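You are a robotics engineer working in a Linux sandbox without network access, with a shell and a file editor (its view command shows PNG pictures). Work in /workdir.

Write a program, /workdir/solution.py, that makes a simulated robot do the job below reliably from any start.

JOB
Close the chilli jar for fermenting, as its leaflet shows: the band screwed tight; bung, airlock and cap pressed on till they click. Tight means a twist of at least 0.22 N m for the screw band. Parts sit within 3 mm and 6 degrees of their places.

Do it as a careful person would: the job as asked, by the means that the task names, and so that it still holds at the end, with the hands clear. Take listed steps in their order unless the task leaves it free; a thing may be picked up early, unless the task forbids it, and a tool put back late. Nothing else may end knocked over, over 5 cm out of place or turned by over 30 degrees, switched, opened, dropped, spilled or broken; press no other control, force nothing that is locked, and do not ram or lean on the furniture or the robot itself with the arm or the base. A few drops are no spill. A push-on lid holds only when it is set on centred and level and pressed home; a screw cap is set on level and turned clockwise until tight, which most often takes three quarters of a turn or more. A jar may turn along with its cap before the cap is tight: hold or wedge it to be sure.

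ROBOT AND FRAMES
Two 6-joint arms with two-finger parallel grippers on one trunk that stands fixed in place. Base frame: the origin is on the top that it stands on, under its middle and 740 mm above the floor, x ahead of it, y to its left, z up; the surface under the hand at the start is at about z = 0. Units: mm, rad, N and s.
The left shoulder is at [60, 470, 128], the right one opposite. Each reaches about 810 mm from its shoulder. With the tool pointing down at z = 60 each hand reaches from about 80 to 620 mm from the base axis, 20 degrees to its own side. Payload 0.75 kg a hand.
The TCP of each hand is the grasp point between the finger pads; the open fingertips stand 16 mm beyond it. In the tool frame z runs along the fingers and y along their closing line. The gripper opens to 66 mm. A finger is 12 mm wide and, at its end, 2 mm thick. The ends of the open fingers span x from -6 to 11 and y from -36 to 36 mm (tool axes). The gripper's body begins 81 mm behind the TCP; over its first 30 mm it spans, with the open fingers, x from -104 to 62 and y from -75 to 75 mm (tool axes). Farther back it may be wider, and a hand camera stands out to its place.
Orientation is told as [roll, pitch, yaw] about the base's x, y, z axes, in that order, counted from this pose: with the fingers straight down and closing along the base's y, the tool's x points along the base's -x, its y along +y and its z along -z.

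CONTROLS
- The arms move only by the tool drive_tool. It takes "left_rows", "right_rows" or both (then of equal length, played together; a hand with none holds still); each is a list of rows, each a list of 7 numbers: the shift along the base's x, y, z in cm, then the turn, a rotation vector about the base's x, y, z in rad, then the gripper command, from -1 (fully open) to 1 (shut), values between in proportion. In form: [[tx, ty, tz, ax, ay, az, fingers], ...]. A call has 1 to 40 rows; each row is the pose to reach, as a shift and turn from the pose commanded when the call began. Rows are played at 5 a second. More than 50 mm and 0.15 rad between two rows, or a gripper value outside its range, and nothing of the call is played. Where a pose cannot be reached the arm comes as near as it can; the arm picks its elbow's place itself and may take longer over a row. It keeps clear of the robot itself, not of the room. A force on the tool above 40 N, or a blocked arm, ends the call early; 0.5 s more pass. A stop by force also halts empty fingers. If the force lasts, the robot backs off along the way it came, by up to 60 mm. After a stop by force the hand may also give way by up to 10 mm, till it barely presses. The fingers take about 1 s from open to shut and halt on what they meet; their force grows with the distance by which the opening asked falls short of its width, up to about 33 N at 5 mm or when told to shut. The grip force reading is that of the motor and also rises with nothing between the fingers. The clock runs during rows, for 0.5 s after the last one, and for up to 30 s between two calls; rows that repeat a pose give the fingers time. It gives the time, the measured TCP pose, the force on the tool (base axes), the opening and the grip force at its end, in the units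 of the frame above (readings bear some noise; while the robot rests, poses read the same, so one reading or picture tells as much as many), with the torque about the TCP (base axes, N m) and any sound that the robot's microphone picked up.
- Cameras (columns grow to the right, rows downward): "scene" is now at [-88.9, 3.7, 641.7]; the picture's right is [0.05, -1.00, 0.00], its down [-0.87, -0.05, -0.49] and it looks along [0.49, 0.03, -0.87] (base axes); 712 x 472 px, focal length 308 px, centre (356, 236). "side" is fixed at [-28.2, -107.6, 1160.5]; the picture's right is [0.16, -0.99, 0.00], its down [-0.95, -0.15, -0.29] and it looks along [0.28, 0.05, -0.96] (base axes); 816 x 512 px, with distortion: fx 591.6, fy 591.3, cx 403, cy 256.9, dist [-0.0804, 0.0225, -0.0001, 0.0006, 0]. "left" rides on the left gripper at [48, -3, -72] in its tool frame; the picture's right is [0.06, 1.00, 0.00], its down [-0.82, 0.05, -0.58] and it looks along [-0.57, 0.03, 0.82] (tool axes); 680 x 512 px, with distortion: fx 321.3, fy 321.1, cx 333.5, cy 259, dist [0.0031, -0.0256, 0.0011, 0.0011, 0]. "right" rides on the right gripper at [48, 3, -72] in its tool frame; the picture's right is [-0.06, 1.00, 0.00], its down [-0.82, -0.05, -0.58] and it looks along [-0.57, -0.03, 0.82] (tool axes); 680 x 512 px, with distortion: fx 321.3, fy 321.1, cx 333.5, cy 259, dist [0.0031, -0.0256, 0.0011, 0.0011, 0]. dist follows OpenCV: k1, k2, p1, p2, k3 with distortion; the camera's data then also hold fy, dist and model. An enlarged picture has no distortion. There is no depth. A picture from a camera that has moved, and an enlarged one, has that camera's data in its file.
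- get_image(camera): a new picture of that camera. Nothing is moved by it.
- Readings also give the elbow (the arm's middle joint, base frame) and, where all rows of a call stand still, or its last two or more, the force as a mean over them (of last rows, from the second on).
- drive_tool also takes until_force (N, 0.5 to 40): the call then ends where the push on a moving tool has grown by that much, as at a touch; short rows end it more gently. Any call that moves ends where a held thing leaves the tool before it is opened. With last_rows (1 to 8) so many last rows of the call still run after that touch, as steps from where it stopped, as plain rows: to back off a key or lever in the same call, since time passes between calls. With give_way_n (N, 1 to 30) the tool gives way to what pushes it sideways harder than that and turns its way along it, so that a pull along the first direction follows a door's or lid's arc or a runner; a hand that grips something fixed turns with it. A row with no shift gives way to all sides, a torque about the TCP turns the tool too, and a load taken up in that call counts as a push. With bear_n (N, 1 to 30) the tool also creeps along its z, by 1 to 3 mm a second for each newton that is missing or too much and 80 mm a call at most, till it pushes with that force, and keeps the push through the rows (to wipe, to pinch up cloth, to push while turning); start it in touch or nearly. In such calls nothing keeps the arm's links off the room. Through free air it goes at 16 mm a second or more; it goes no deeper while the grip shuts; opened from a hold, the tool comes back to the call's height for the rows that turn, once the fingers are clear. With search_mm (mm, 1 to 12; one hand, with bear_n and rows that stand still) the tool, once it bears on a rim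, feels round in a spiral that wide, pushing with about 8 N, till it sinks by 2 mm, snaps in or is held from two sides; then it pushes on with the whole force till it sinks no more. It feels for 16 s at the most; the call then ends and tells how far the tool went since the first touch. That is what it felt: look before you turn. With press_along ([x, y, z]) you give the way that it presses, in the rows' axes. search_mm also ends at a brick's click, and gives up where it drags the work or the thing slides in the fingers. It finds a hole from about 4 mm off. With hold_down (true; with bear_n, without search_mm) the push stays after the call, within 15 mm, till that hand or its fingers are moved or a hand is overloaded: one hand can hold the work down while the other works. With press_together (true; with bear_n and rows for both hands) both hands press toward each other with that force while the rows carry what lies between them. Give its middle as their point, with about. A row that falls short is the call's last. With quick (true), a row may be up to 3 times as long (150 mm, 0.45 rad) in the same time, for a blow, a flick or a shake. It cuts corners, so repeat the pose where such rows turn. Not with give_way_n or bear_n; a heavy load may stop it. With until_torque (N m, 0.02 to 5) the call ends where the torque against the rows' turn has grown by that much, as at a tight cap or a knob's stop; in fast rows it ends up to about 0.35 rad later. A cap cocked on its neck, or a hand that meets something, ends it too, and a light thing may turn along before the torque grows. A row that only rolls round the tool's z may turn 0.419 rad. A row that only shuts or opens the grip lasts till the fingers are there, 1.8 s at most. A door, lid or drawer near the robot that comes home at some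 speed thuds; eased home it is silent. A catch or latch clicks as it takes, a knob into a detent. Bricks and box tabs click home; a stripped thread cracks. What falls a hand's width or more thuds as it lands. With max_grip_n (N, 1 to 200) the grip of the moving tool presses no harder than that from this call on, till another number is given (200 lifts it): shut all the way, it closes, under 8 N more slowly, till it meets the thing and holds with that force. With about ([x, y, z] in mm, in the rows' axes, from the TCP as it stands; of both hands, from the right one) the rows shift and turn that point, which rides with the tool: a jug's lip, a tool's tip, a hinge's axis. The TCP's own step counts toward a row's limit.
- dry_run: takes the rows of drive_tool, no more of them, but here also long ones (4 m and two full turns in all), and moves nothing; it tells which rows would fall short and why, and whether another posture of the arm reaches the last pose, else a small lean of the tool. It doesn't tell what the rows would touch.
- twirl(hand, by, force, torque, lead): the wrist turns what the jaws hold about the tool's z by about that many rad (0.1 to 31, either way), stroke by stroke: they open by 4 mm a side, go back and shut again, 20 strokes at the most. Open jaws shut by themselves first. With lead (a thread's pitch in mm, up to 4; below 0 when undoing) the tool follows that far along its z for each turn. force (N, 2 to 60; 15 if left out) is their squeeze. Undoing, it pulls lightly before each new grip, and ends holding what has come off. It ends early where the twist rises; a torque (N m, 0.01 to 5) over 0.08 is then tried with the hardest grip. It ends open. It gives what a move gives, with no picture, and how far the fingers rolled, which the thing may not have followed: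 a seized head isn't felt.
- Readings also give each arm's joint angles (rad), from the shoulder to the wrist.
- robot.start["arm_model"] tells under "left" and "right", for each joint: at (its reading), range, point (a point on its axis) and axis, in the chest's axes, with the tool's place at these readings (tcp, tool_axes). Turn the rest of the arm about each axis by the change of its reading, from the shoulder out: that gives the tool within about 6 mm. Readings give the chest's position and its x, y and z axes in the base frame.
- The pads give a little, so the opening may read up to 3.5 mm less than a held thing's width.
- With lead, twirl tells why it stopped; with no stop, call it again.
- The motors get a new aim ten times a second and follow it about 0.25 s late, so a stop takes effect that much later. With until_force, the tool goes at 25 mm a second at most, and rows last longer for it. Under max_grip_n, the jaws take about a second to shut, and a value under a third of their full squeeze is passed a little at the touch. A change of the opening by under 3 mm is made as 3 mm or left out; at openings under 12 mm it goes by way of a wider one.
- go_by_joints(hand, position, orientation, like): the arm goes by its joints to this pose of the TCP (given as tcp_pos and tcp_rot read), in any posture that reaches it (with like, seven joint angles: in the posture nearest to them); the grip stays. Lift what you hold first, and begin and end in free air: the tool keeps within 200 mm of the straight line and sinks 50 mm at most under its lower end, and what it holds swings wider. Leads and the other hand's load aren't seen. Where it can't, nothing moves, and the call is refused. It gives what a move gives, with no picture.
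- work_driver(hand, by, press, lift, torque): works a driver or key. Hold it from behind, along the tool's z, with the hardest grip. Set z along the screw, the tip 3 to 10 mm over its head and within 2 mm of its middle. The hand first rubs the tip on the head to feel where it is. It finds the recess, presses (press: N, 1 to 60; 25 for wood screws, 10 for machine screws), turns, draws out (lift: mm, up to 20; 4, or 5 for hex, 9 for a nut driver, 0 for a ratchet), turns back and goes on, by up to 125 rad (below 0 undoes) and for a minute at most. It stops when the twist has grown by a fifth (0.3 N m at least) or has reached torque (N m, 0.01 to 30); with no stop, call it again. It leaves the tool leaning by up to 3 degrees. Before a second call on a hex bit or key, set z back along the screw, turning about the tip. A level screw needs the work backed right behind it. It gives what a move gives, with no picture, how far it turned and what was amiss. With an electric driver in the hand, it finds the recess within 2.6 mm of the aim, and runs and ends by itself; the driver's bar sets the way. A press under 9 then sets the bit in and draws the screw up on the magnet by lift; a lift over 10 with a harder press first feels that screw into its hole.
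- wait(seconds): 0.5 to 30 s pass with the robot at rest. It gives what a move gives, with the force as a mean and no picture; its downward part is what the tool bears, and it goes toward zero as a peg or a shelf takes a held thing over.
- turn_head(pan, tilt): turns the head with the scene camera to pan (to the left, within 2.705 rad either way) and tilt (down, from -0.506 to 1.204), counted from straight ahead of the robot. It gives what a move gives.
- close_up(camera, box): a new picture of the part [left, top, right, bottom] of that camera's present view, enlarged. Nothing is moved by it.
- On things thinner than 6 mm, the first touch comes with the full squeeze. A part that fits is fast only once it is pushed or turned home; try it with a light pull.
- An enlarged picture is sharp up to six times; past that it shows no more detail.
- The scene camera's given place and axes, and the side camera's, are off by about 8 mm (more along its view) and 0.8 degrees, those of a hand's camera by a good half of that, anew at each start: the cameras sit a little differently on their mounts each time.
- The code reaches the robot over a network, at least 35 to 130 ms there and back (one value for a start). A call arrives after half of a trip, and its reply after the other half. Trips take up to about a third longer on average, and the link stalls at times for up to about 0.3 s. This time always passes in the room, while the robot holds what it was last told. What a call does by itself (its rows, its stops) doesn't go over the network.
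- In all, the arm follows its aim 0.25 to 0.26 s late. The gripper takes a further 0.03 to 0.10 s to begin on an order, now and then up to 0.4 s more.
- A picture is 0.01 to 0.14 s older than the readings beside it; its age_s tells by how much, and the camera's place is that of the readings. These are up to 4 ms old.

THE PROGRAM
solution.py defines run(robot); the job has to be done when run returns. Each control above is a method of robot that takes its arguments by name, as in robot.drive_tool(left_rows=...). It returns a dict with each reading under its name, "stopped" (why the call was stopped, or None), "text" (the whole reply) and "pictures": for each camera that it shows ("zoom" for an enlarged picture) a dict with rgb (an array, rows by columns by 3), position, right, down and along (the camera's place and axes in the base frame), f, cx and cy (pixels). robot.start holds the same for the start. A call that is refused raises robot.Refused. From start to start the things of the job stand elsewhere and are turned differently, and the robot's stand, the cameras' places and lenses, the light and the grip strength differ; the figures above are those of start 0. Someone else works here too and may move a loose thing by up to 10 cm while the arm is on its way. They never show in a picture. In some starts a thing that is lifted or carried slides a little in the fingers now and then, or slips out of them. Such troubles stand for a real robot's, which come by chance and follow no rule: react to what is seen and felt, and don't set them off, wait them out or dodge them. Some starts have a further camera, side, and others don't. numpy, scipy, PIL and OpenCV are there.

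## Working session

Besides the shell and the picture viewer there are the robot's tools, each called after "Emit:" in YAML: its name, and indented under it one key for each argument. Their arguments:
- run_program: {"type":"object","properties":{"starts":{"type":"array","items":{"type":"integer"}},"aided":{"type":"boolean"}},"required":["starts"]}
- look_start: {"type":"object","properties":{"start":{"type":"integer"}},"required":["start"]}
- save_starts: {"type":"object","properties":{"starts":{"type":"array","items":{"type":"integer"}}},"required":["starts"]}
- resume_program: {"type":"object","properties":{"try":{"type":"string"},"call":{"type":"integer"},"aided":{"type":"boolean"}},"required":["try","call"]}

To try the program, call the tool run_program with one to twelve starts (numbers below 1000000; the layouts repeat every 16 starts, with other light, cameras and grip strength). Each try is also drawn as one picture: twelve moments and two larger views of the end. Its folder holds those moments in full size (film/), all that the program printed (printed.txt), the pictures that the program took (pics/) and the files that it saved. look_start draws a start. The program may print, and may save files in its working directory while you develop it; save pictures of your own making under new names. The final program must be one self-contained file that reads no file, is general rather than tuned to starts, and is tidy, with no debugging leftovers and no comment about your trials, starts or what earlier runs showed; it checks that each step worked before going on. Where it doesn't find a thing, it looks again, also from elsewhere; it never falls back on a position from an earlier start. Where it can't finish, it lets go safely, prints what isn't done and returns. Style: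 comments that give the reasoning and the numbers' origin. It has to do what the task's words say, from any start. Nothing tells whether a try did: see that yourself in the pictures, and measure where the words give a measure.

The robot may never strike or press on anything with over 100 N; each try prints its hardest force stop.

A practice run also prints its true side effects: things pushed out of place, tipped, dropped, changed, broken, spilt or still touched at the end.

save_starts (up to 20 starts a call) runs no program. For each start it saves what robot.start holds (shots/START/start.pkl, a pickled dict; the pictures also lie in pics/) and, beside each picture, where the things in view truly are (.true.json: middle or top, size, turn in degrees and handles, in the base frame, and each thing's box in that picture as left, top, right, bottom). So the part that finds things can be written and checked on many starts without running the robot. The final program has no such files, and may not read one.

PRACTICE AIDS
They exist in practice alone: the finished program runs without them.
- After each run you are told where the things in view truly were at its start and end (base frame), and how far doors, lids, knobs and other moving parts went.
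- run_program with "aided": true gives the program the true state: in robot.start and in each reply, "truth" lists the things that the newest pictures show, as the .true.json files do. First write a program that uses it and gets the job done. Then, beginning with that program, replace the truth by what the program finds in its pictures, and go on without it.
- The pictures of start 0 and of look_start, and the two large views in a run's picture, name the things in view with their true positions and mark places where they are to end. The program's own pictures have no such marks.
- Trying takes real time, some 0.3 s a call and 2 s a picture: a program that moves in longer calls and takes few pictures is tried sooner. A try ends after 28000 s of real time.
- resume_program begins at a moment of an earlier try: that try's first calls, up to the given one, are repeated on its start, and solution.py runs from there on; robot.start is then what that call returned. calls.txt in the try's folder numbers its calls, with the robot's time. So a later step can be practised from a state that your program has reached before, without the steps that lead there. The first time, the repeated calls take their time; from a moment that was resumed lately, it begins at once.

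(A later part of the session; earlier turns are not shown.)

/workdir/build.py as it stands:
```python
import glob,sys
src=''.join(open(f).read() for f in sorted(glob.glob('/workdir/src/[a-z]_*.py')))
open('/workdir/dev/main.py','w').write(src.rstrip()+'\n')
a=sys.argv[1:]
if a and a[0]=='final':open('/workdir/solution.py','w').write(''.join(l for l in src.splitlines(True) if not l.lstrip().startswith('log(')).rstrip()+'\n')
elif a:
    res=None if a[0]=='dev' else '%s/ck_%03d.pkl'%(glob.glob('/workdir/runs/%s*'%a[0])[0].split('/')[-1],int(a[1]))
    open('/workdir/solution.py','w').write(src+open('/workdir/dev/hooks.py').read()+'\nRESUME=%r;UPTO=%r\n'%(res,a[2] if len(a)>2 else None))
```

Emit:
run_program:
  starts: [140,141,142,143,144,145,146,147,148,149,150,151]

```text
start 140: the program ran to its end; ended at 762 s after 492 calls; force stops 0; side effects: none; picture: runs/055_start140/film.png
truly, at the start (base frame, mm): chilli jar middle [197.0, 215.0, 53.0], turned -112.0 degrees; stoneware weight middle [415.0, 395.0, 11.0], turned 55.0 degrees; rubber seal middle [202.0, 383.0, 18.0], turned 80.0 degrees; lid insert middle [311.0, 129.0, 9.0], turned -51.0 degrees; airlock float middle [420.0, 85.0, 18.0], turned 27.0 degrees; screw band middle [305.0, 413.0, 10.0], turned 116.0 degrees; rubber bung middle [437.0, 241.0, 9.0], turned -78.0 degrees; airlock middle [182.0, 80.0, 16.0], turned -144.0 degrees; airlock cap middle [229.0, -147.0, 7.0], turned 158.0 degrees; oak stave middle [377.0, -425.0, 49.0], turned 180.0 degrees; oak stave middle [377.0, -387.0, 49.0], turned 180.0 degrees; oak stave middle [423.0, -425.0, 49.0], turned 180.0 degrees; oak stave middle [377.0, -349.0, 49.0], turned 180.0 degrees; oak stave middle [423.0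, -387.0, 49.0], turned 180.0 degrees; top hoop middle [255.0, -470.0, 7.0], turned 90.0 degrees; oak stave middle [423.0, -349.0, 49.0], turned 180.0 degrees
truly, at the end (base frame, mm): chilli jar middle [199.0, 216.0, 53.0], turned -134.0 degrees; stoneware weight middle [201.0, 214.0, 91.0], turned 64.0 degrees; rubber seal middle [199.0, 216.0, 106.0], turned 29.0 degrees; lid insert middle [199.0, 215.0, 112.0], turned -90.0 degrees; airlock float middle [199.0, 216.0, 156.0], turned 47.0 degrees; screw band middle [199.0, 216.0, 105.0], turned 0.0 degrees; rubber bung middle [199.0, 215.0, 122.0], turned -52.0 degrees; airlock middle [199.0, 215.0, 148.0], turned 167.0 degrees; airlock cap middle [199.0, 215.0, 179.0], turned 176.0 degrees; oak stave middle [377.0, -425.0, 49.0], turned 180.0 degrees; oak stave middle [377.0, -387.0, 49.0], turned 180.0 degrees; oak stave middle [423.0, -425.0, 49.0], turned 180.0 degrees; oak stave middle [377.0, -349.0, 49.0], turned 180.0 degrees; oak stave middle [423.0, -387.0, 49.0], turned 180.0 degrees; top hoop middle [255.0, -470.0, 7.0], turned 90.0 degrees; oak stave middle [423.0, -349.0, 49.0], turned 180.0 degrees
Done: the band is tight at 0.28 N m; bung, airlock and cap have clicked.

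start 141: the program ran to its end; ended at 823 s after 534 calls; force stops 0; side effects: none; picture: runs/055_start141/film.png
truly, at the start (base frame, mm): chilli jar middle [71.0, 123.0, 53.0], turned -108.0 degrees; stoneware weight middle [358.0, 136.0, 11.0], turned 137.0 degrees; rubber seal middle [261.0, 343.0, 18.0], turned 106.0 degrees; lid insert middle [341.0, 240.0, 9.0], turned -24.0 degrees; airlock float middle [228.0, -112.0, 18.0], turned -99.0 degrees; screw band middle [140.0, 230.0, 10.0], turned -100.0 degrees; rubber bung middle [250.0, 209.0, 9.0], turned 41.0 degrees; airlock middle [196.0, 110.0, 16.0], turned 111.0 degrees; airlock cap middle [275.0, 11.0, 7.0], turned -51.0 degrees; oak stave middle [377.0, -425.0, 49.0], turned 180.0 degrees; oak stave middle [377.0, -387.0, 49.0], turned 180.0 degrees; oak stave middle [423.0, -425.0, 49.0], turned 180.0 degrees; seal rest middle [261.0, 343.0, 8.0], turned 106.0 degrees; oak stave middle [377.0, -349.0, 49.0], turned 180.0 degrees; oak stave middle [423.0, -387.0, 49.0], turned 180.0 degrees; top hoop middle [255.0, -470.0, 7.0], turned 90.0 degrees
truly, at the end (base frame, mm): chilli jar middle [73.0, 124.0, 53.0], turned -110.0 degrees; stoneware weight middle [74.0, 121.0, 91.0], turned 135.0 degrees; rubber seal middle [73.0, 124.0, 106.0], turned 90.0 degrees; lid insert middle [74.0, 123.0, 112.0], turned -41.0 degrees; airlock float middle [74.0, 124.0, 156.0], turned -119.0 degrees; screw band middle [73.0, 124.0, 105.0], turned -179.0 degrees; rubber bung middle [74.0, 123.0, 122.0], turned 31.0 degrees; airlock middle [74.0, 123.0, 148.0], turned -44.0 degrees; airlock cap middle [74.0, 123.0, 179.0], turned -36.0 degrees; oak stave middle [377.0, -425.0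, 49.0], turned 180.0 degrees; oak stave middle [377.0, -387.0, 49.0], turned 180.0 degrees; oak stave middle [423.0, -425.0, 49.0], turned 180.0 degrees; oak stave middle [377.0, -349.0, 49.0], turned 180.0 degrees; oak stave middle [423.0, -387.0, 49.0], turned 180.0 degrees; top hoop middle [255.0, -470.0, 7.0], turned 90.0 degrees; oak stave middle [423.0, -349.0, 49.0], turned 180.0 degrees
Done: the band is tight at 0.27 N m; bung, airlock and cap have clicked.

start 142: the program ran to its end; ended at 772 s after 512 calls; force stops 0; side effects: none; picture: runs/055_start142/film.png
truly, at the start (base frame, mm): chilli jar middle [177.0, 111.0, 53.0], turned 52.0 degrees; stoneware weight middle [249.0, 228.0, 11.0], turned 142.0 degrees; rubber seal middle [339.0, 400.0, 18.0], turned 80.0 degrees; lid insert middle [280.0, 62.0, 9.0], turned -156.0 degrees; airlock float middle [122.0, 25.0, 18.0], turned 111.0 degrees; screw band middle [336.0, 212.0, 10.0], turned 120.0 degrees; rubber bung middle [374.0, 241.0, 9.0], turned -87.0 degrees; airlock middle [452.0, 278.0, 16.0], turned 131.0 degrees; airlock cap middle [182.0, -176.0, 7.0], turned -148.0 degrees; oak stave middle [377.0, -425.0, 49.0], turned 180.0 degrees; oak stave middle [377.0, -387.0, 49.0], turned 180.0 degrees; oak stave middle [423.0, -425.0, 49.0], turned 180.0 degrees; oak stave middle [377.0, -349.0, 49.0], turned 180.0 degrees; oak stave middle [423.0, -387.0, 49.0], turned 180.0 degrees; top hoop middle [255.0, -470.0, 7.0], turned 90.0 degrees; oak stave middle [423.0, -349.0, 49.0], turned 180.0 degrees
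truly, at the end (base frame, mm): chilli jar middle [172.0, 111.0, 53.0], turned 39.0 degrees; stoneware weight middle [172.0, 112.0, 91.0], turned 84.0 degrees; rubber seal middle [172.0, 111.0, 106.0], turned 48.0 degrees; lid insert middle [172.0, 111.0, 112.0], turned -166.0 degrees; airlock float middle [172.0, 110.0, 156.0], turned -145.0 degrees; screw band middle [172.0, 111.0, 105.0], turned -14.0 degrees; rubber bung middle [172.0, 111.0, 122.0], turned -89.0 degrees; airlock middle [172.0, 111.0, 148.0], turned 30.0 degrees; airlock cap middle [172.0, 111.0, 180.0], turned 168.0 degrees; oak stave middle [377.0, -425.0, 49.0], turned 180.0 degrees; oak stave middle [377.0, -387.0, 49.0], turned 180.0 degrees; oak stave middle [423.0, -425.0, 49.0], turned 180.0 degrees; oak stave middle [377.0, -349.0, 49.0], turned 180.0 degrees; top hoop middle [255.0, -470.0, 7.0], turned 90.0 degrees; oak stave middle [423.0, -387.0, 49.0], turned 180.0 degrees; seal rest middle [338.0, 400.0, 8.0], turned 81.0 degrees
Done: the band is tight at 0.22 N m; bung, airlock and cap have clicked.

start 143: the program ran to its end; ended at 934 s after 578 calls; force stops 1, the hardest at 40 N; side effects: none; picture: runs/055_start143/film.png
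truly, at the start (base frame, mm): chilli jar middle [216.0, 168.0, 53.0], turned 100.0 degrees; stoneware weight middle [243.0, -101.0, 11.0], turned 16.0 degrees; rubber seal middle [123.0, 306.0, 18.0], turned 99.0 degrees; lid insert middle [391.0, 140.0, 9.0], turned 98.0 degrees; airlock float middle [142.0, 149.0, 18.0], turned 111.0 degrees; screw band middle [332.0, 398.0, 10.0], turned -26.0 degrees; rubber bung middle [345.0, -148.0, 22.0], turned -9.0 degrees; airlock middle [457.0, -52.0, 16.0], turned -65.0 degrees; airlock cap middle [339.0, -163.0, 7.0], turned -47.0 degrees; oak stave middle [377.0, -425.0, 49.0], turned 180.0 degrees; oak stave middle [377.0, -387.0, 49.0], turned 180.0 degrees; oak stave middle [423.0, -425.0, 49.0], turned 180.0 degrees; oak stave middle [377.0, -349.0, 49.0], turned 180.0 degrees; oak stave middle [423.0, -387.0, 49.0], turned 180.0 degrees; top hoop middle [255.0, -470.0, 7.0], turned 90.0 degrees; oak stave middle [423.0, -349.0, 49.0], turned 180.0 degrees
truly, at the end (base frame, mm): chilli jar middle [196.0, 217.0, 53.0], turned 87.0 degrees; stoneware weight middle [197.0, 217.0, 91.0], turned 32.0 degrees; rubber seal middle [196.0, 217.0, 106.0], turned 15.0 degrees; lid insert middle [196.0, 216.0, 112.0], turned 103.0 degrees; airlock float middle [195.0, 215.0, 156.0], turned 159.0 degrees; screw band middle [196.0, 217.0, 105.0], turned -105.0 degrees; rubber bung middle [196.0, 216.0, 122.0], turned -114.0 degrees; airlock middle [196.0, 216.0, 148.0], turned 51.0 degrees; airlock cap middle [196.0, 216.0, 179.0], turned -153.0 degrees; oak stave middle [377.0, -425.0, 49.0], turned 180.0 degrees; oak stave middle [377.0, -387.0, 49.0], turned 180.0 degrees; oak stave middle [423.0, -425.0, 49.0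], turned 180.0 degrees; oak stave middle [377.0, -349.0, 49.0], turned 180.0 degrees; oak stave middle [423.0, -387.0, 49.0], turned 180.0 degrees; top hoop middle [255.0, -470.0, 7.0], turned 90.0 degrees; oak stave middle [423.0, -349.0, 49.0], turned 180.0 degrees
Done: the band is tight at 0.29 N m; bung, airlock and cap have clicked.

start 144: the program ran to its end; ended at 808 s after 538 calls; force stops 0; side effects: none; picture: runs/055_start144/film.png
truly, at the start (base frame, mm): chilli jar middle [244.0, 145.0, 53.0], turned 110.0 degrees; stoneware weight middle [338.0, 231.0, 11.0], turned -140.0 degrees; rubber seal middle [140.0, 297.0, 18.0], turned 55.0 degrees; lid insert middle [382.0, 151.0, 9.0], turned -54.0 degrees; airlock float middle [292.0, -2.0, 18.0], turned -159.0 degrees; screw band middle [383.0, 362.0, 10.0], turned -52.0 degrees; rubber bung middle [447.0, -39.0, 9.0], turned 165.0 degrees; airlock middle [201.0, -90.0, 16.0], turned -40.0 degrees; airlock cap middle [203.0, 41.0, 7.0], turned -119.0 degrees; oak stave middle [377.0, -425.0, 49.0], turned 180.0 degrees; oak stave middle [377.0, -387.0, 49.0], turned 180.0 degrees; oak stave middle [423.0, -425.0, 49.0], turned 180.0 degrees; oak stave middle [377.0, -349.0, 49.0], turned 180.0 degrees; oak stave middle [423.0, -387.0, 49.0], turned 180.0 degrees; top hoop middle [255.0, -470.0, 7.0], turned 90.0 degrees; oak stave middle [423.0, -349.0, 49.0], turned 180.0 degrees
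truly, at the end (base frame, mm): chilli jar middle [243.0, 147.0, 53.0], turned 100.0 degrees; stoneware weight middle [243.0, 147.0, 91.0], turned 120.0 degrees; rubber seal middle [243.0, 147.0, 106.0], turned 42.0 degrees; lid insert middle [243.0, 147.0, 112.0], turned -107.0 degrees; airlock float middle [243.0, 147.0, 157.0], turned -160.0 degrees; screw band middle [243.0, 147.0, 105.0], turned -129.0 degrees; rubber bung middle [243.0, 147.0, 122.0], turned 149.0 degrees; airlock middle [243.0, 147.0, 148.0], turned 43.0 degrees; airlock cap middle [243.0, 147.0, 179.0], turned -94.0 degrees; oak stave middle [377.0, -425.0, 49.0], turned 180.0 degrees; oak stave middle [377.0, -387.0, 49.0], turned 180.0 degrees; oak stave middle [423.0, -425.0, 49.0], turned 180.0 degrees; oak stave middle [377.0, -349.0, 49.0], turned 180.0 degrees; oak stave middle [423.0, -387.0, 49.0], turned 180.0 degrees; top hoop middle [255.0, -470.0, 7.0], turned 90.0 degrees; oak stave middle [423.0, -349.0, 49.0], turned 180.0 degrees
Done: the band is tight at 0.26 N m; bung, airlock and cap have clicked.

start 145: the program ran to its end; ended at 899 s after 560 calls; force stops 0; side effects: none; picture: runs/055_start145/film.png
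truly, at the start (base frame, mm): chilli jar middle [191.0, 40.0, 53.0], turned 118.0 degrees; stoneware weight middle [412.0, 370.0, 11.0], turned -41.0 degrees; rubber seal middle [282.0, 394.0, 18.0], turned 78.0 degrees; lid insert middle [314.0, 305.0, 9.0], turned -84.0 degrees; airlock float middle [217.0, 194.0, 18.0], turned -146.0 degrees; screw band middle [302.0, 211.0, 10.0], turned -152.0 degrees; rubber bung middle [261.0, 273.0, 9.0], turned -40.0 degrees; airlock middle [450.0, -103.0, 16.0], turned -16.0 degrees; airlock cap middle [104.0, -121.0, 7.0], turned 39.0 degrees; oak stave middle [377.0, -425.0, 49.0], turned 180.0 degrees; oak stave middle [377.0, -387.0, 49.0], turned 180.0 degrees; oak stave middle [423.0, -425.0, 49.0], turned 180.0 degrees; oak stave middle [377.0, -349.0, 49.0], turned 180.0 degrees; oak stave middle [423.0, -387.0, 49.0], turned 180.0 degrees; top hoop middle [255.0, -470.0, 7.0], turned 90.0 degrees; oak stave middle [423.0, -349.0, 49.0], turned 180.0 degrees
truly, at the end (base frame, mm): chilli jar middle [197.0, 43.0, 53.0], turned 99.0 degrees; stoneware weight middle [198.0, 42.0, 91.0], turned -45.0 degrees; rubber seal middle [198.0, 43.0, 106.0], turned 0.0 degrees; lid insert middle [198.0, 42.0, 112.0], turned -165.0 degrees; airlock float middle [197.0, 44.0, 156.0], turned 152.0 degrees; screw band middle [197.0, 43.0, 105.0], turned 123.0 degrees; rubber bung middle [198.0, 42.0, 122.0], turned 104.0 degrees; airlock middle [198.0, 42.0, 148.0], turned -51.0 degrees; airlock cap middle [198.0, 42.0, 179.0], turned 53.0 degrees; oak stave middle [377.0, -425.0, 49.0], turned 180.0 degrees; oak stave middle [377.0, -387.0, 49.0], turned 180.0 degrees; oak stave middle [423.0, -425.0, 49.0], turned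 180.0 degrees; oak stave middle [377.0, -349.0, 49.0], turned 180.0 degrees; oak stave middle [423.0, -387.0, 49.0], turned 180.0 degrees; top hoop middle [255.0, -470.0, 7.0], turned 90.0 degrees; oak stave middle [423.0, -349.0, 49.0], turned 180.0 degrees
Done: the band is tight at 0.22 N m; bung, airlock and cap have clicked.

start 146: the program ran to its end; ended at 866 s after 554 calls; force stops 0; side effects: none; picture: runs/055_start146/film.png
truly, at the start (base frame, mm): chilli jar middle [246.0, 176.0, 53.0], turned -141.0 degrees; stoneware weight middle [362.0, 274.0, 11.0], turned 36.0 degrees; rubber seal middle [210.0, 343.0, 18.0], turned 98.0 degrees; lid insert middle [455.0, 103.0, 9.0], turned 126.0 degrees; airlock float middle [269.0, 91.0, 18.0], turned 94.0 degrees; screw band middle [339.0, 375.0, 10.0], turned -92.0 degrees; rubber bung middle [219.0, -53.0, 9.0], turned -27.0 degrees; airlock middle [201.0, 244.0, 16.0], turned 12.0 degrees; airlock cap middle [283.0, -137.0, 7.0], turned -107.0 degrees; oak stave middle [377.0, -425.0, 49.0], turned 180.0 degrees; oak stave middle [377.0, -387.0, 49.0], turned 180.0 degrees; oak stave middle [423.0, -425.0, 49.0], turned 180.0 degrees; oak stave middle [377.0, -349.0, 49.0], turned 180.0 degrees; oak stave middle [423.0, -387.0, 49.0], turned 180.0 degrees; top hoop middle [255.0, -470.0, 7.0], turned 90.0 degrees; seal rest middle [210.0, 343.0, 8.0], turned 98.0 degrees
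truly, at the end (base frame, mm): chilli jar middle [246.0, 173.0, 53.0], turned -162.0 degrees; stoneware weight middle [246.0, 173.0, 91.0], turned -1.0 degrees; rubber seal middle [245.0, 174.0, 106.0], turned 46.0 degrees; lid insert middle [245.0, 173.0, 112.0], turned -136.0 degrees; airlock float middle [245.0, 174.0, 156.0], turned 104.0 degrees; screw band middle [246.0, 173.0, 105.0], turned -179.0 degrees; rubber bung middle [245.0, 173.0, 122.0], turned -15.0 degrees; airlock middle [245.0, 173.0, 148.0], turned 58.0 degrees; airlock cap middle [245.0, 173.0, 179.0], turned -177.0 degrees; oak stave middle [377.0, -425.0, 49.0], turned 180.0 degrees; oak stave middle [377.0, -387.0, 49.0], turned 180.0 degrees; oak stave middle [423.0, -425.0, 49.0], turned 180.0 degrees; oak stave middle [377.0, -349.0, 49.0], turned 180.0 degrees; oak stave middle [423.0, -387.0, 49.0], turned 180.0 degrees; top hoop middle [255.0, -470.0, 7.0], turned 90.0 degrees; oak stave middle [423.0, -349.0, 49.0], turned 180.0 degrees
Done: the band is tight at 0.33 N m; bung, airlock and cap have clicked.

start 147: the program ran to its end; ended at 850 s after 537 calls; force stops 0; side effects: none; picture: runs/055_start147/film.png
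truly, at the start (base frame, mm): chilli jar middle [139.0, 13.0, 53.0], turned -37.0 degrees; stoneware weight middle [346.0, 130.0, 11.0], turned 85.0 degrees; rubber seal middle [263.0, 368.0, 18.0], turned 75.0 degrees; lid insert middle [80.0, 149.0, 9.0], turned 92.0 degrees; airlock float middle [215.0, 270.0, 18.0], turned -121.0 degrees; screw band middle [327.0, 228.0, 10.0], turned -92.0 degrees; rubber bung middle [284.0, 205.0, 9.0], turned 38.0 degrees; airlock middle [203.0, -61.0, 16.0], turned 124.0 degrees; airlock cap middle [461.0, 216.0, 7.0], turned -3.0 degrees; seal rest middle [263.0, 368.0, 8.0], turned 75.0 degrees; oak stave middle [377.0, -425.0, 49.0], turned 180.0 degrees; oak stave middle [377.0, -387.0, 49.0], turned 180.0 degrees; oak stave middle [423.0, -425.0, 49.0], turned 180.0 degrees; oak stave middle [377.0, -349.0, 49.0], turned 180.0 degrees; oak stave middle [423.0, -387.0, 49.0], turned 180.0 degrees; top hoop middle [255.0, -470.0, 7.0], turned 90.0 degrees
truly, at the end (base frame, mm): chilli jar middle [138.0, 17.0, 53.0], turned -55.0 degrees; stoneware weight middle [138.0, 18.0, 91.0], turned 31.0 degrees; rubber seal middle [138.0, 17.0, 106.0], turned -4.0 degrees; lid insert middle [137.0, 17.0, 112.0], turned 134.0 degrees; airlock float middle [136.0, 17.0, 156.0], turned -150.0 degrees; screw band middle [138.0, 17.0, 105.0], turned 121.0 degrees; rubber bung middle [137.0, 17.0, 122.0], turned 4.0 degrees; airlock middle [137.0, 17.0, 148.0], turned -30.0 degrees; airlock cap middle [137.0, 17.0, 179.0], turned -167.0 degrees; oak stave middle [377.0, -425.0, 49.0], turned 180.0 degrees; oak stave middle [377.0, -387.0, 49.0], turned 180.0 degrees; oak stave middle [423.0, -425.0, 49.0], turned 180.0 degrees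; oak stave middle [377.0, -349.0, 49.0], turned 180.0 degrees; oak stave middle [423.0, -387.0, 49.0], turned 180.0 degrees; top hoop middle [255.0, -470.0, 7.0], turned 90.0 degrees; oak stave middle [423.0, -349.0, 49.0], turned 180.0 degrees
Done: the band is tight at 0.34 N m; bung, airlock and cap have clicked.

start 148: the program ran to its end; ended at 976 s after 597 calls; force stops 0; side effects: none; picture: runs/055_start148/film.png
truly, at the start (base frame, mm): chilli jar middle [148.0, 17.0, 53.0], turned -108.0 degrees; stoneware weight middle [295.0, 137.0, 11.0], turned 50.0 degrees; rubber seal middle [176.0, 263.0, 18.0], turned 58.0 degrees; lid insert middle [405.0, 222.0, 9.0], turned 106.0 degrees; airlock float middle [278.0, 201.0, 18.0], turned -147.0 degrees; screw band middle [330.0, 337.0, 10.0], turned -142.0 degrees; rubber bung middle [176.0, 95.0, 9.0], turned -81.0 degrees; airlock middle [275.0, -110.0, 16.0], turned 75.0 degrees; airlock cap middle [242.0, 30.0, 7.0], turned -127.0 degrees; oak stave middle [377.0, -425.0, 49.0], turned 180.0 degrees; oak stave middle [377.0, -387.0, 49.0], turned 180.0 degrees; oak stave middle [423.0, -425.0, 49.0], turned 180.0 degrees; oak stave middle [377.0, -349.0, 49.0], turned 180.0 degrees; seal rest middle [176.0, 263.0, 8.0], turned 58.0 degrees; oak stave middle [423.0, -387.0, 49.0], turned 180.0 degrees; top hoop middle [255.0, -470.0, 7.0], turned 90.0 degrees
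truly, at the end (base frame, mm): chilli jar middle [148.0, 22.0, 53.0], turned -130.0 degrees; stoneware weight middle [147.0, 21.0, 91.0], turned -3.0 degrees; rubber seal middle [148.0, 22.0, 106.0], turned -27.0 degrees; lid insert middle [148.0, 22.0, 112.0], turned -115.0 degrees; airlock float middle [149.0, 22.0, 156.0], turned 149.0 degrees; screw band middle [148.0, 22.0, 105.0], turned 127.0 degrees; rubber bung middle [148.0, 22.0, 122.0], turned -115.0 degrees; airlock middle [148.0, 22.0, 148.0], turned -25.0 degrees; airlock cap middle [148.0, 22.0, 179.0], turned -96.0 degrees; oak stave middle [377.0, -425.0, 49.0], turned 180.0 degrees; oak stave middle [377.0, -387.0, 49.0], turned 180.0 degrees; oak stave middle [423.0, -425.0, 49.0], turned 180.0 degrees; oak stave middle [377.0, -349.0, 49.0], turned 180.0 degrees; oak stave middle [423.0, -387.0, 49.0], turned 180.0 degrees; top hoop middle [255.0, -470.0, 7.0], turned 90.0 degrees; oak stave middle [423.0, -349.0, 49.0], turned 180.0 degrees
Done: the band is tight at 0.28 N m; bung, airlock and cap have clicked.

start 149: the program ran to its end; ended at 1070 s after 706 calls; force stops 0; side effects: none; picture: runs/055_start149/film.png
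truly, at the start (base frame, mm): chilli jar middle [35.0, 105.0, 53.0], turned -85.0 degrees; stoneware weight middle [353.0, 254.0, 11.0], turned -81.0 degrees; rubber seal middle [122.0, 291.0, 18.0], turned 92.0 degrees; lid insert middle [293.0, 39.0, 9.0], turned -108.0 degrees; airlock float middle [205.0, 23.0, 18.0], turned -81.0 degrees; screw band middle [427.0, 379.0, 10.0], turned 59.0 degrees; rubber bung middle [196.0, -124.0, 9.0], turned -57.0 degrees; airlock middle [433.0, 212.0, 16.0], turned -173.0 degrees; airlock cap middle [217.0, 88.0, 7.0], turned 91.0 degrees; oak stave middle [377.0, -425.0, 49.0], turned 180.0 degrees; oak stave middle [377.0, -387.0, 49.0], turned 180.0 degrees; oak stave middle [423.0, -425.0, 49.0], turned 180.0 degrees; oak stave middle [377.0, -349.0, 49.0], turned 180.0 degrees; oak stave middle [423.0, -387.0, 49.0], turned 180.0 degrees; top hoop middle [255.0, -470.0, 7.0], turned 90.0 degrees; oak stave middle [423.0, -349.0, 49.0], turned 180.0 degrees
truly, at the end (base frame, mm): chilli jar middle [37.0, 101.0, 53.0], turned -101.0 degrees; stoneware weight middle [38.0, 100.0, 91.0], turned -7.0 degrees; rubber seal middle [38.0, 101.0, 106.0], turned 116.0 degrees; lid insert middle [38.0, 101.0, 112.0], turned -156.0 degrees; airlock float middle [37.0, 101.0, 156.0], turned -33.0 degrees; screw band middle [37.0, 101.0, 105.0], turned 17.0 degrees; rubber bung middle [38.0, 101.0, 122.0], turned -104.0 degrees; airlock middle [38.0, 101.0, 148.0], turned -131.0 degrees; airlock cap middle [38.0, 101.0, 179.0], turned 102.0 degrees; oak stave middle [377.0, -425.0, 49.0], turned 180.0 degrees; oak stave middle [377.0, -387.0, 49.0], turned 180.0 degrees; oak stave middle [423.0, -425.0, 49.0], turned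 180.0 degrees; oak stave middle [377.0, -349.0, 49.0], turned 180.0 degrees; oak stave middle [423.0, -387.0, 49.0], turned 180.0 degrees; top hoop middle [255.0, -470.0, 7.0], turned 90.0 degrees; oak stave middle [423.0, -349.0, 49.0], turned 180.0 degrees
Done: the band is tight at 0.33 N m; bung, airlock and cap have clicked.

start 150: the program ran to its end; ended at 795 s after 509 calls; force stops 0; side effects: none; picture: runs/055_start150/film.png
truly, at the start (base frame, mm): chilli jar middle [230.0, 118.0, 53.0], turned -175.0 degrees; stoneware weight middle [139.0, 200.0, 11.0], turned -132.0 degrees; rubber seal middle [312.0, 313.0, 18.0], turned 126.0 degrees; lid insert middle [269.0, 421.0, 9.0], turned -154.0 degrees; airlock float middle [360.0, 144.0, 18.0], turned -84.0 degrees; screw band middle [127.0, 309.0, 10.0], turned -40.0 degrees; rubber bung middle [232.0, -9.0, 9.0], turned 37.0 degrees; airlock middle [235.0, -63.0, 16.0], turned 51.0 degrees; airlock cap middle [101.0, 74.0, 7.0], turned -65.0 degrees; oak stave middle [377.0, -375.0, 49.0], turned 180.0 degrees; oak stave middle [377.0, -337.0, 49.0], turned 180.0 degrees; oak stave middle [423.0, -375.0, 49.0], turned 180.0 degrees; top hoop middle [255.0, -420.0, 7.0], turned 90.0 degrees; oak stave middle [423.0, -337.0, 49.0], turned 180.0 degrees; oak stave middle [377.0, -299.0, 49.0], turned 180.0 degrees; fermenting jar leaflet middle [559.0, 313.0, 133.0], turned -98.0 degrees
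truly, at the end (base frame, mm): chilli jar middle [233.0, 121.0, 53.0], turned 166.0 degrees; stoneware weight middle [235.0, 121.0, 91.0], turned -1.0 degrees; rubber seal middle [233.0, 121.0, 106.0], turned 75.0 degrees; lid insert middle [234.0, 120.0, 112.0], turned 137.0 degrees; airlock float middle [233.0, 122.0, 156.0], turned -71.0 degrees; screw band middle [233.0, 121.0, 105.0], turned -72.0 degrees; rubber bung middle [234.0, 120.0, 122.0], turned 45.0 degrees; airlock middle [234.0, 120.0, 148.0], turned 168.0 degrees; airlock cap middle [234.0, 120.0, 179.0], turned -50.0 degrees; oak stave middle [377.0, -375.0, 49.0], turned 180.0 degrees; oak stave middle [377.0, -337.0, 49.0], turned 180.0 degrees; oak stave middle [423.0, -375.0, 49.0], turned 180.0 degrees; top hoop middle [255.0, -420.0, 7.0], turned 90.0 degrees; oak stave middle [423.0, -337.0, 49.0], turned 180.0 degrees; oak stave middle [377.0, -299.0, 49.0], turned 180.0 degrees; stave holder middle [400.0, -375.0, 10.0], turned -90.0 degrees
Done: the band is tight at 0.31 N m; bung, airlock and cap have clicked.

start 151: the program ran to its end; ended at 1170 s after 699 calls; force stops 0; side effects: fj seal on the floor; picture: runs/055_start151/film.png
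truly, at the start (base frame, mm): chilli jar middle [239.0, -95.0, 53.0], turned -125.0 degrees; stoneware weight middle [393.0, 186.0, 11.0], turned -52.0 degrees; rubber seal middle [271.0, 403.0, 18.0], turned 99.0 degrees; lid insert middle [392.0, 363.0, 9.0], turned -146.0 degrees; airlock float middle [335.0, 154.0, 18.0], turned -134.0 degrees; screw band middle [258.0, 71.0, 10.0], turned -124.0 degrees; rubber bung middle [263.0, 155.0, 9.0], turned -128.0 degrees; airlock middle [166.0, 107.0, 16.0], turned 173.0 degrees; airlock cap middle [138.0, -10.0, 7.0], turned 57.0 degrees; seal rest middle [271.0, 403.0, 8.0], turned 99.0 degrees; oak stave middle [377.0, -425.0, 49.0], turned 180.0 degrees; oak stave middle [377.0, -387.0, 49.0], turned 180.0 degrees; oak stave middle [423.0, -425.0, 49.0], turned 180.0 degrees; oak stave middle [377.0, -349.0, 49.0], turned 180.0 degrees; oak stave middle [423.0, -387.0, 49.0], turned 180.0 degrees; top hoop middle [255.0, -470.0, 7.0], turned 90.0 degrees
truly, at the end (base frame, mm): chilli jar middle [239.0, -95.0, 53.0], turned -125.0 degrees; stoneware weight middle [239.0, -96.0, 91.0], turned 43.0 degrees; rubber seal middle [89.0, 1413.0, -714.0], turned 97.0 degrees; lid insert middle [392.0, 363.0, 9.0], turned -146.0 degrees; airlock float middle [335.0, 154.0, 18.0], turned -134.0 degrees; screw band middle [258.0, 71.0, 10.0], turned -124.0 degrees; rubber bung middle [263.0, 155.0, 9.0], turned -128.0 degrees; airlock middle [166.0, 107.0, 16.0], turned 173.0 degrees; airlock cap middle [138.0, -10.0, 7.0], turned 57.0 degrees; oak stave middle [377.0, -425.0, 49.0], turned 180.0 degrees; oak stave middle [377.0, -387.0, 49.0], turned 180.0 degrees; oak stave middle [423.0, -425.0, 49.0], turned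 180.0 degrees; oak stave middle [377.0, -349.0, 49.0], turned 180.0 degrees; oak stave middle [423.0, -387.0, 49.0], turned 180.0 degrees; top hoop middle [255.0, -470.0, 7.0], turned 90.0 degrees; oak stave middle [423.0, -349.0, 49.0], turned 180.0 degrees
Not done: seal, insert, band, bung, airlock, float, cap (the seal is nowhere to be seen).
```

View /workdir/runs/055_start151/film.png

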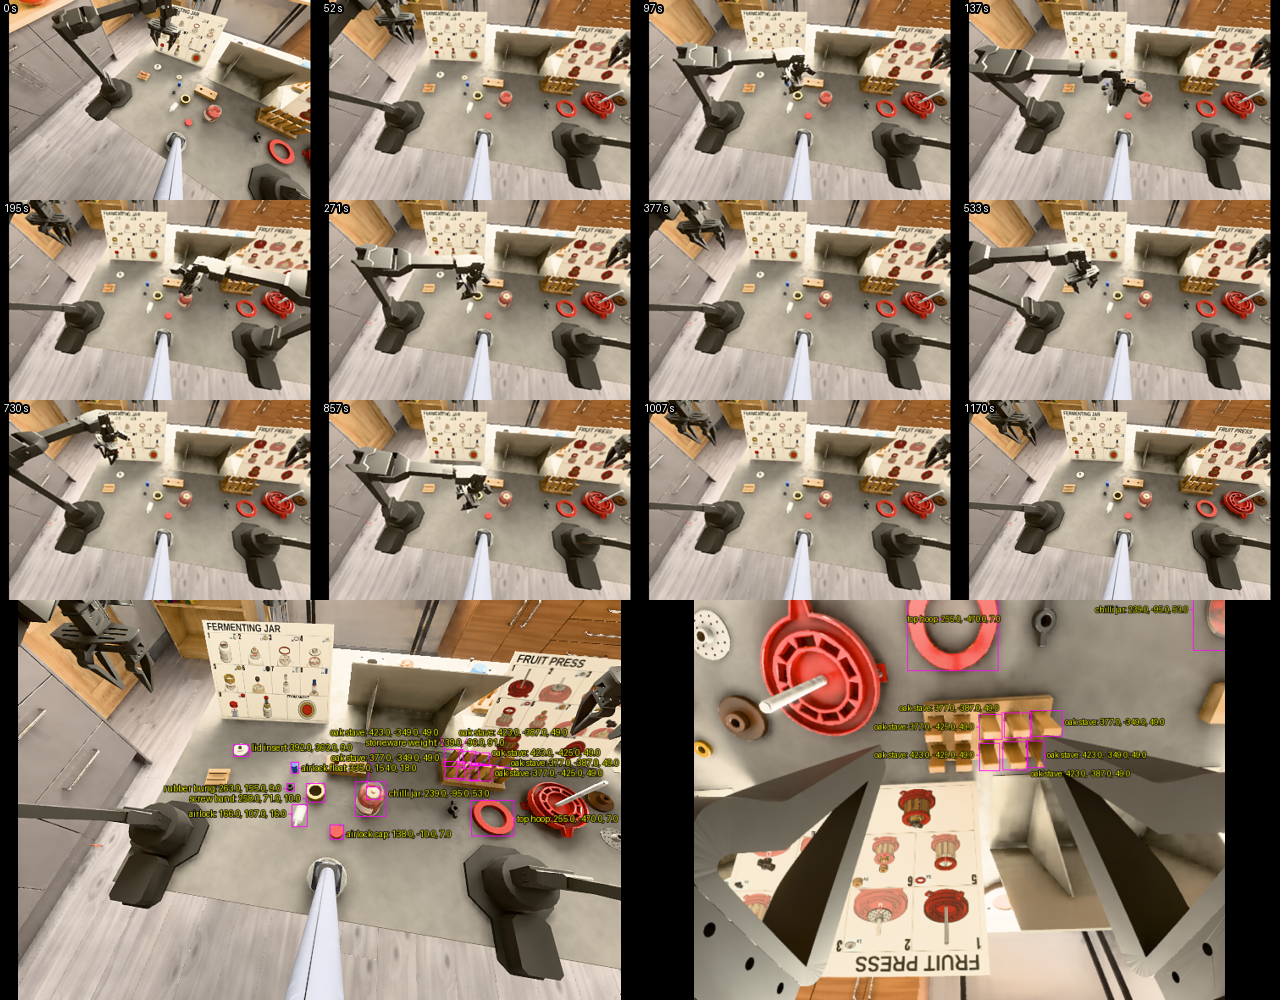

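View /workdir/runs/055_start143/film.png

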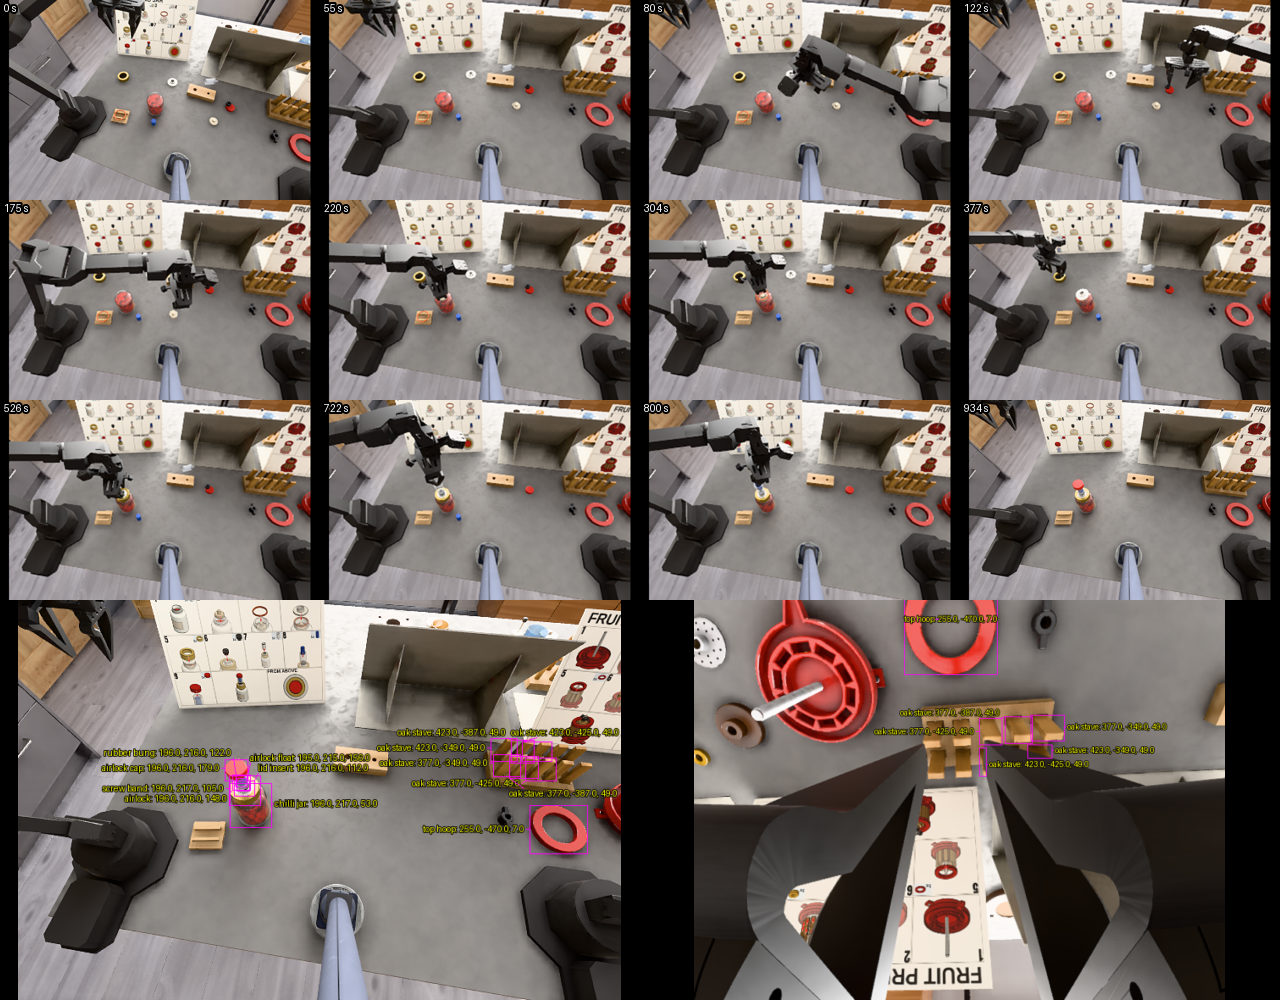

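```bash
cd /workdir; ls runs/055_start151; ls runs/055_start151/pics | wc -l; grep -v "drive_tool$\|close_up$\|get_image$" runs/055_start151/calls.txt | head; grep -v "drive_tool$\|close_up$\|get_image$" runs/055_start143/calls.txt | head; for d in runs/05[034]_*; do echo -n "$(basename $d): "; grep -a "^twist" $d/log.txt | awk '{printf "%.2f ",$3}' | awk '{for(i=(NF>6?NF-6:1);i<=NF;i++)printf "%s ",$i}'; grep -a "^twist" $d/log.txt | awk '{print $3}' | sort -n | awk '{v[NR]=$1} END{printf " | med %.2f  t2 %.2f t1 %.2f\n",v[int((NR+1)/2)],(v[NR-1]+v[NR])/2-v[int((NR+1)/2)],v[NR]-v[int((NR+1)/2)]}'; done
```

```text
calls.txt
film
film.png
pics
printed.txt
solution.py
426
1 1.4 s turn_head
1 1.2 s turn_head
050_start100: 0.14 0.13 0.10 0.19 0.18 0.40 0.47  | med 0.15  t2 0.29 t1 0.32
050_start105: 0.17 0.09 0.14 0.10 0.16 0.43 0.37  | med 0.14  t2 0.26 t1 0.29
050_start106: 0.24 0.18 0.24 0.21 0.18 0.34 0.59  | med 0.21  t2 0.26 t1 0.38
050_start107: 0.20 0.11 0.15 0.17 0.21 0.45 0.43  | med 0.17  t2 0.27 t1 0.28
050_start108: 0.06 0.08 0.06 0.09 0.19 0.36 0.32  | med 0.08  t2 0.26 t1 0.28
050_start109: 0.08 0.12 0.08 0.10 0.12 0.34 0.42  | med 0.08  t2 0.30 t1 0.34
050_start110:  | med 0.00  t2 0.00 t1 0.00
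050_start111:  | med 0.00  t2 0.00 t1 0.00
050_start112: 0.19 0.18 0.16 0.14 0.16 0.33 0.61  | med 0.16  t2 0.31 t1 0.45
050_start113: 0.12 0.11 0.12 0.12 0.10 0.27 0.47  | med 0.12  t2 0.25 t1 0.35
050_start114: 0.17 0.14 0.14 0.16 0.14 0.31 0.48  | med 0.14  t2 0.26 t1 0.34
050_start115: 0.17 0.22 0.17 0.17 0.18 0.32 0.48  | med 0.18  t2 0.22 t1 0.30
053_start116: 0.15 0.14 0.15 0.12 0.24 0.48 0.62  | med 0.14  t2 0.41 t1 0.48
053_start117: 0.18 0.10 0.15 0.15 0.17 0.47 0.56  | med 0.15  t2 0.36 t1 0.41
053_start118: 0.13 0.12 0.11 0.11 0.07 0.24 0.49  | med 0.12  t2 0.24 t1 0.37
053_start119: 0.17 0.30 0.30 0.30 0.29 0.42 0.49  | med 0.19  t2 0.26 t1 0.30
053_start120: 0.09 0.16 0.05 0.30 0.40 0.25 0.36  | med 0.13  t2 0.25 t1 0.27
053_start121: 0.15 0.13 0.17 0.12 0.30 0.34 0.41  | med 0.15  t2 0.23 t1 0.26
053_start122: 0.15 0.15 0.43 0.39 0.40 0.39 0.52  | med 0.21  t2 0.27 t1 0.31
053_start123: 0.19 0.13 0.18 0.13 0.13 0.37 0.65  | med 0.17  t2 0.34 t1 0.48
053_start124: 0.05 0.05 0.13 0.21 0.40 0.21 0.29  | med 0.10  t2 0.24 t1 0.30
053_start125: 0.08 0.08 0.07 0.07 0.08 0.41 0.31  | med 0.08  t2 0.28 t1 0.33
053_start126: 0.20 0.19 0.25 0.16 0.16 0.47 0.62  | med 0.23  t2 0.31 t1 0.39
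053_start127: 0.10 0.08 0.09 0.12 0.15 0.41 0.64  | med 0.14  t2 0.39 t1 0.50
054_start128: 0.17 0.15 0.12 0.29 0.31 0.34 0.50  | med 0.16  t2 0.26 t1 0.34
054_start129: 0.10 0.17 0.14 0.15 0.24 0.42 0.38  | med 0.14  t2 0.26 t1 0.28
054_start130: 0.14 0.14 0.11 0.17 0.13 0.39 0.49  | med 0.14  t2 0.30 t1 0.35
054_start131: 0.15 0.17 0.20 0.19 0.15 0.37 0.59  | med 0.19  t2 0.29 t1 0.40
054_start132: 0.13 0.11 0.16 0.12 0.26 0.47 0.57  | med 0.15  t2 0.37 t1 0.42
054_start133: 0.15 0.17 0.17 0.12 0.22 0.49 0.52  | med 0.16  t2 0.34 t1 0.36
054_start134: 0.13 0.14 0.13 0.11 0.20 0.28 0.49  | med 0.13  t2 0.26 t1 0.36
054_start135: 0.20 0.18 0.16 0.16 0.25 0.54 0.53  | med 0.18  t2 0.36 t1 0.36
054_start136: 0.10 0.09 0.16 0.06 0.14 0.22 0.52  | med 0.12  t2 0.25 t1 0.40
054_start137: 0.15 0.09 0.10 0.12 0.13 0.33 0.60  | med 0.13  t2 0.33 t1 0.47
054_start138: 0.18 0.19 0.12 0.23 0.22 0.48 0.58  | med 0.19  t2 0.34 t1 0.39
054_start139: 0.21 0.19 0.16 0.17 0.17 0.47 0.48  | med 0.17  t2 0.30 t1 0.31
```

```bash
cd /workdir && awk '$2>195 && $2<285' runs/055_start151/calls.txt | tr '\n' ';' | cut -c1-2500; echo; ls runs/055_start151/pics | grep png | awk -F_ '$1>60 && $1<100' | tr '\n' ' '; ls runs/055_start151/pics | head -8;  ls runs/055_start151/film
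```

```text
128 196.6 s drive_tool;129 198.3 s drive_tool;130 200.1 s drive_tool;131 201.8 s drive_tool;132 203.4 s drive_tool;133 204.6 s drive_tool;134 205.9 s drive_tool;135 207.3 s drive_tool;136 208.9 s drive_tool;137 208.9 s close_up;138 212.9 s drive_tool;139 214.7 s drive_tool;140 216.2 s drive_tool;141 218.3 s drive_tool;142 220.0 s drive_tool;143 220.1 s get_image;144 221.7 s drive_tool;145 221.8 s close_up;146 224.4 s drive_tool;147 225.3 s drive_tool;148 226.3 s drive_tool;149 227.2 s drive_tool;150 228.2 s drive_tool;151 229.1 s drive_tool;152 230.1 s drive_tool;153 231.1 s drive_tool;154 233.2 s drive_tool;155 234.6 s drive_tool;156 238.7 s drive_tool;157 239.9 s drive_tool;158 241.2 s drive_tool;159 244.2 s drive_tool;160 245.9 s drive_tool;161 246.0 s close_up;162 246.6 s close_up;163 246.6 s close_up;164 246.7 s close_up;165 246.8 s close_up;166 246.8 s close_up;167 246.9 s close_up;168 254.3 s drive_tool;169 257.3 s drive_tool;170 259.0 s drive_tool;171 259.1 s close_up;172 263.0 s drive_tool;173 264.8 s drive_tool;174 266.4 s drive_tool;175 269.6 s drive_tool;176 271.4 s drive_tool;177 271.4 s get_image;178 273.9 s drive_tool;179 275.7 s drive_tool;180 275.8 s get_image;181 278.2 s drive_tool;182 283.2 s drive_tool;

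061_zoom.png 062_zoom.png 063_zoom.png 064_zoom.png 065_zoom.png 070_zoom.png 074_zoom.png 079_zoom.png 084_left.png 087_zoom.png 000_left.json
000_left.png
000_right.json
000_right.png
000_scene.json
000_scene.png
000_side.json
000_side.png
00_0s.png
01_52s.png
02_97s.png
03_137s.png
04_195s.png
05_271s.png
06_377s.png
07_533s.png
08_730s.png
09_857s.png
10_1007s.png
11_1170s.png
```

```bash
cd /workdir && python3 build.py dev
```

```text
(no output)
```

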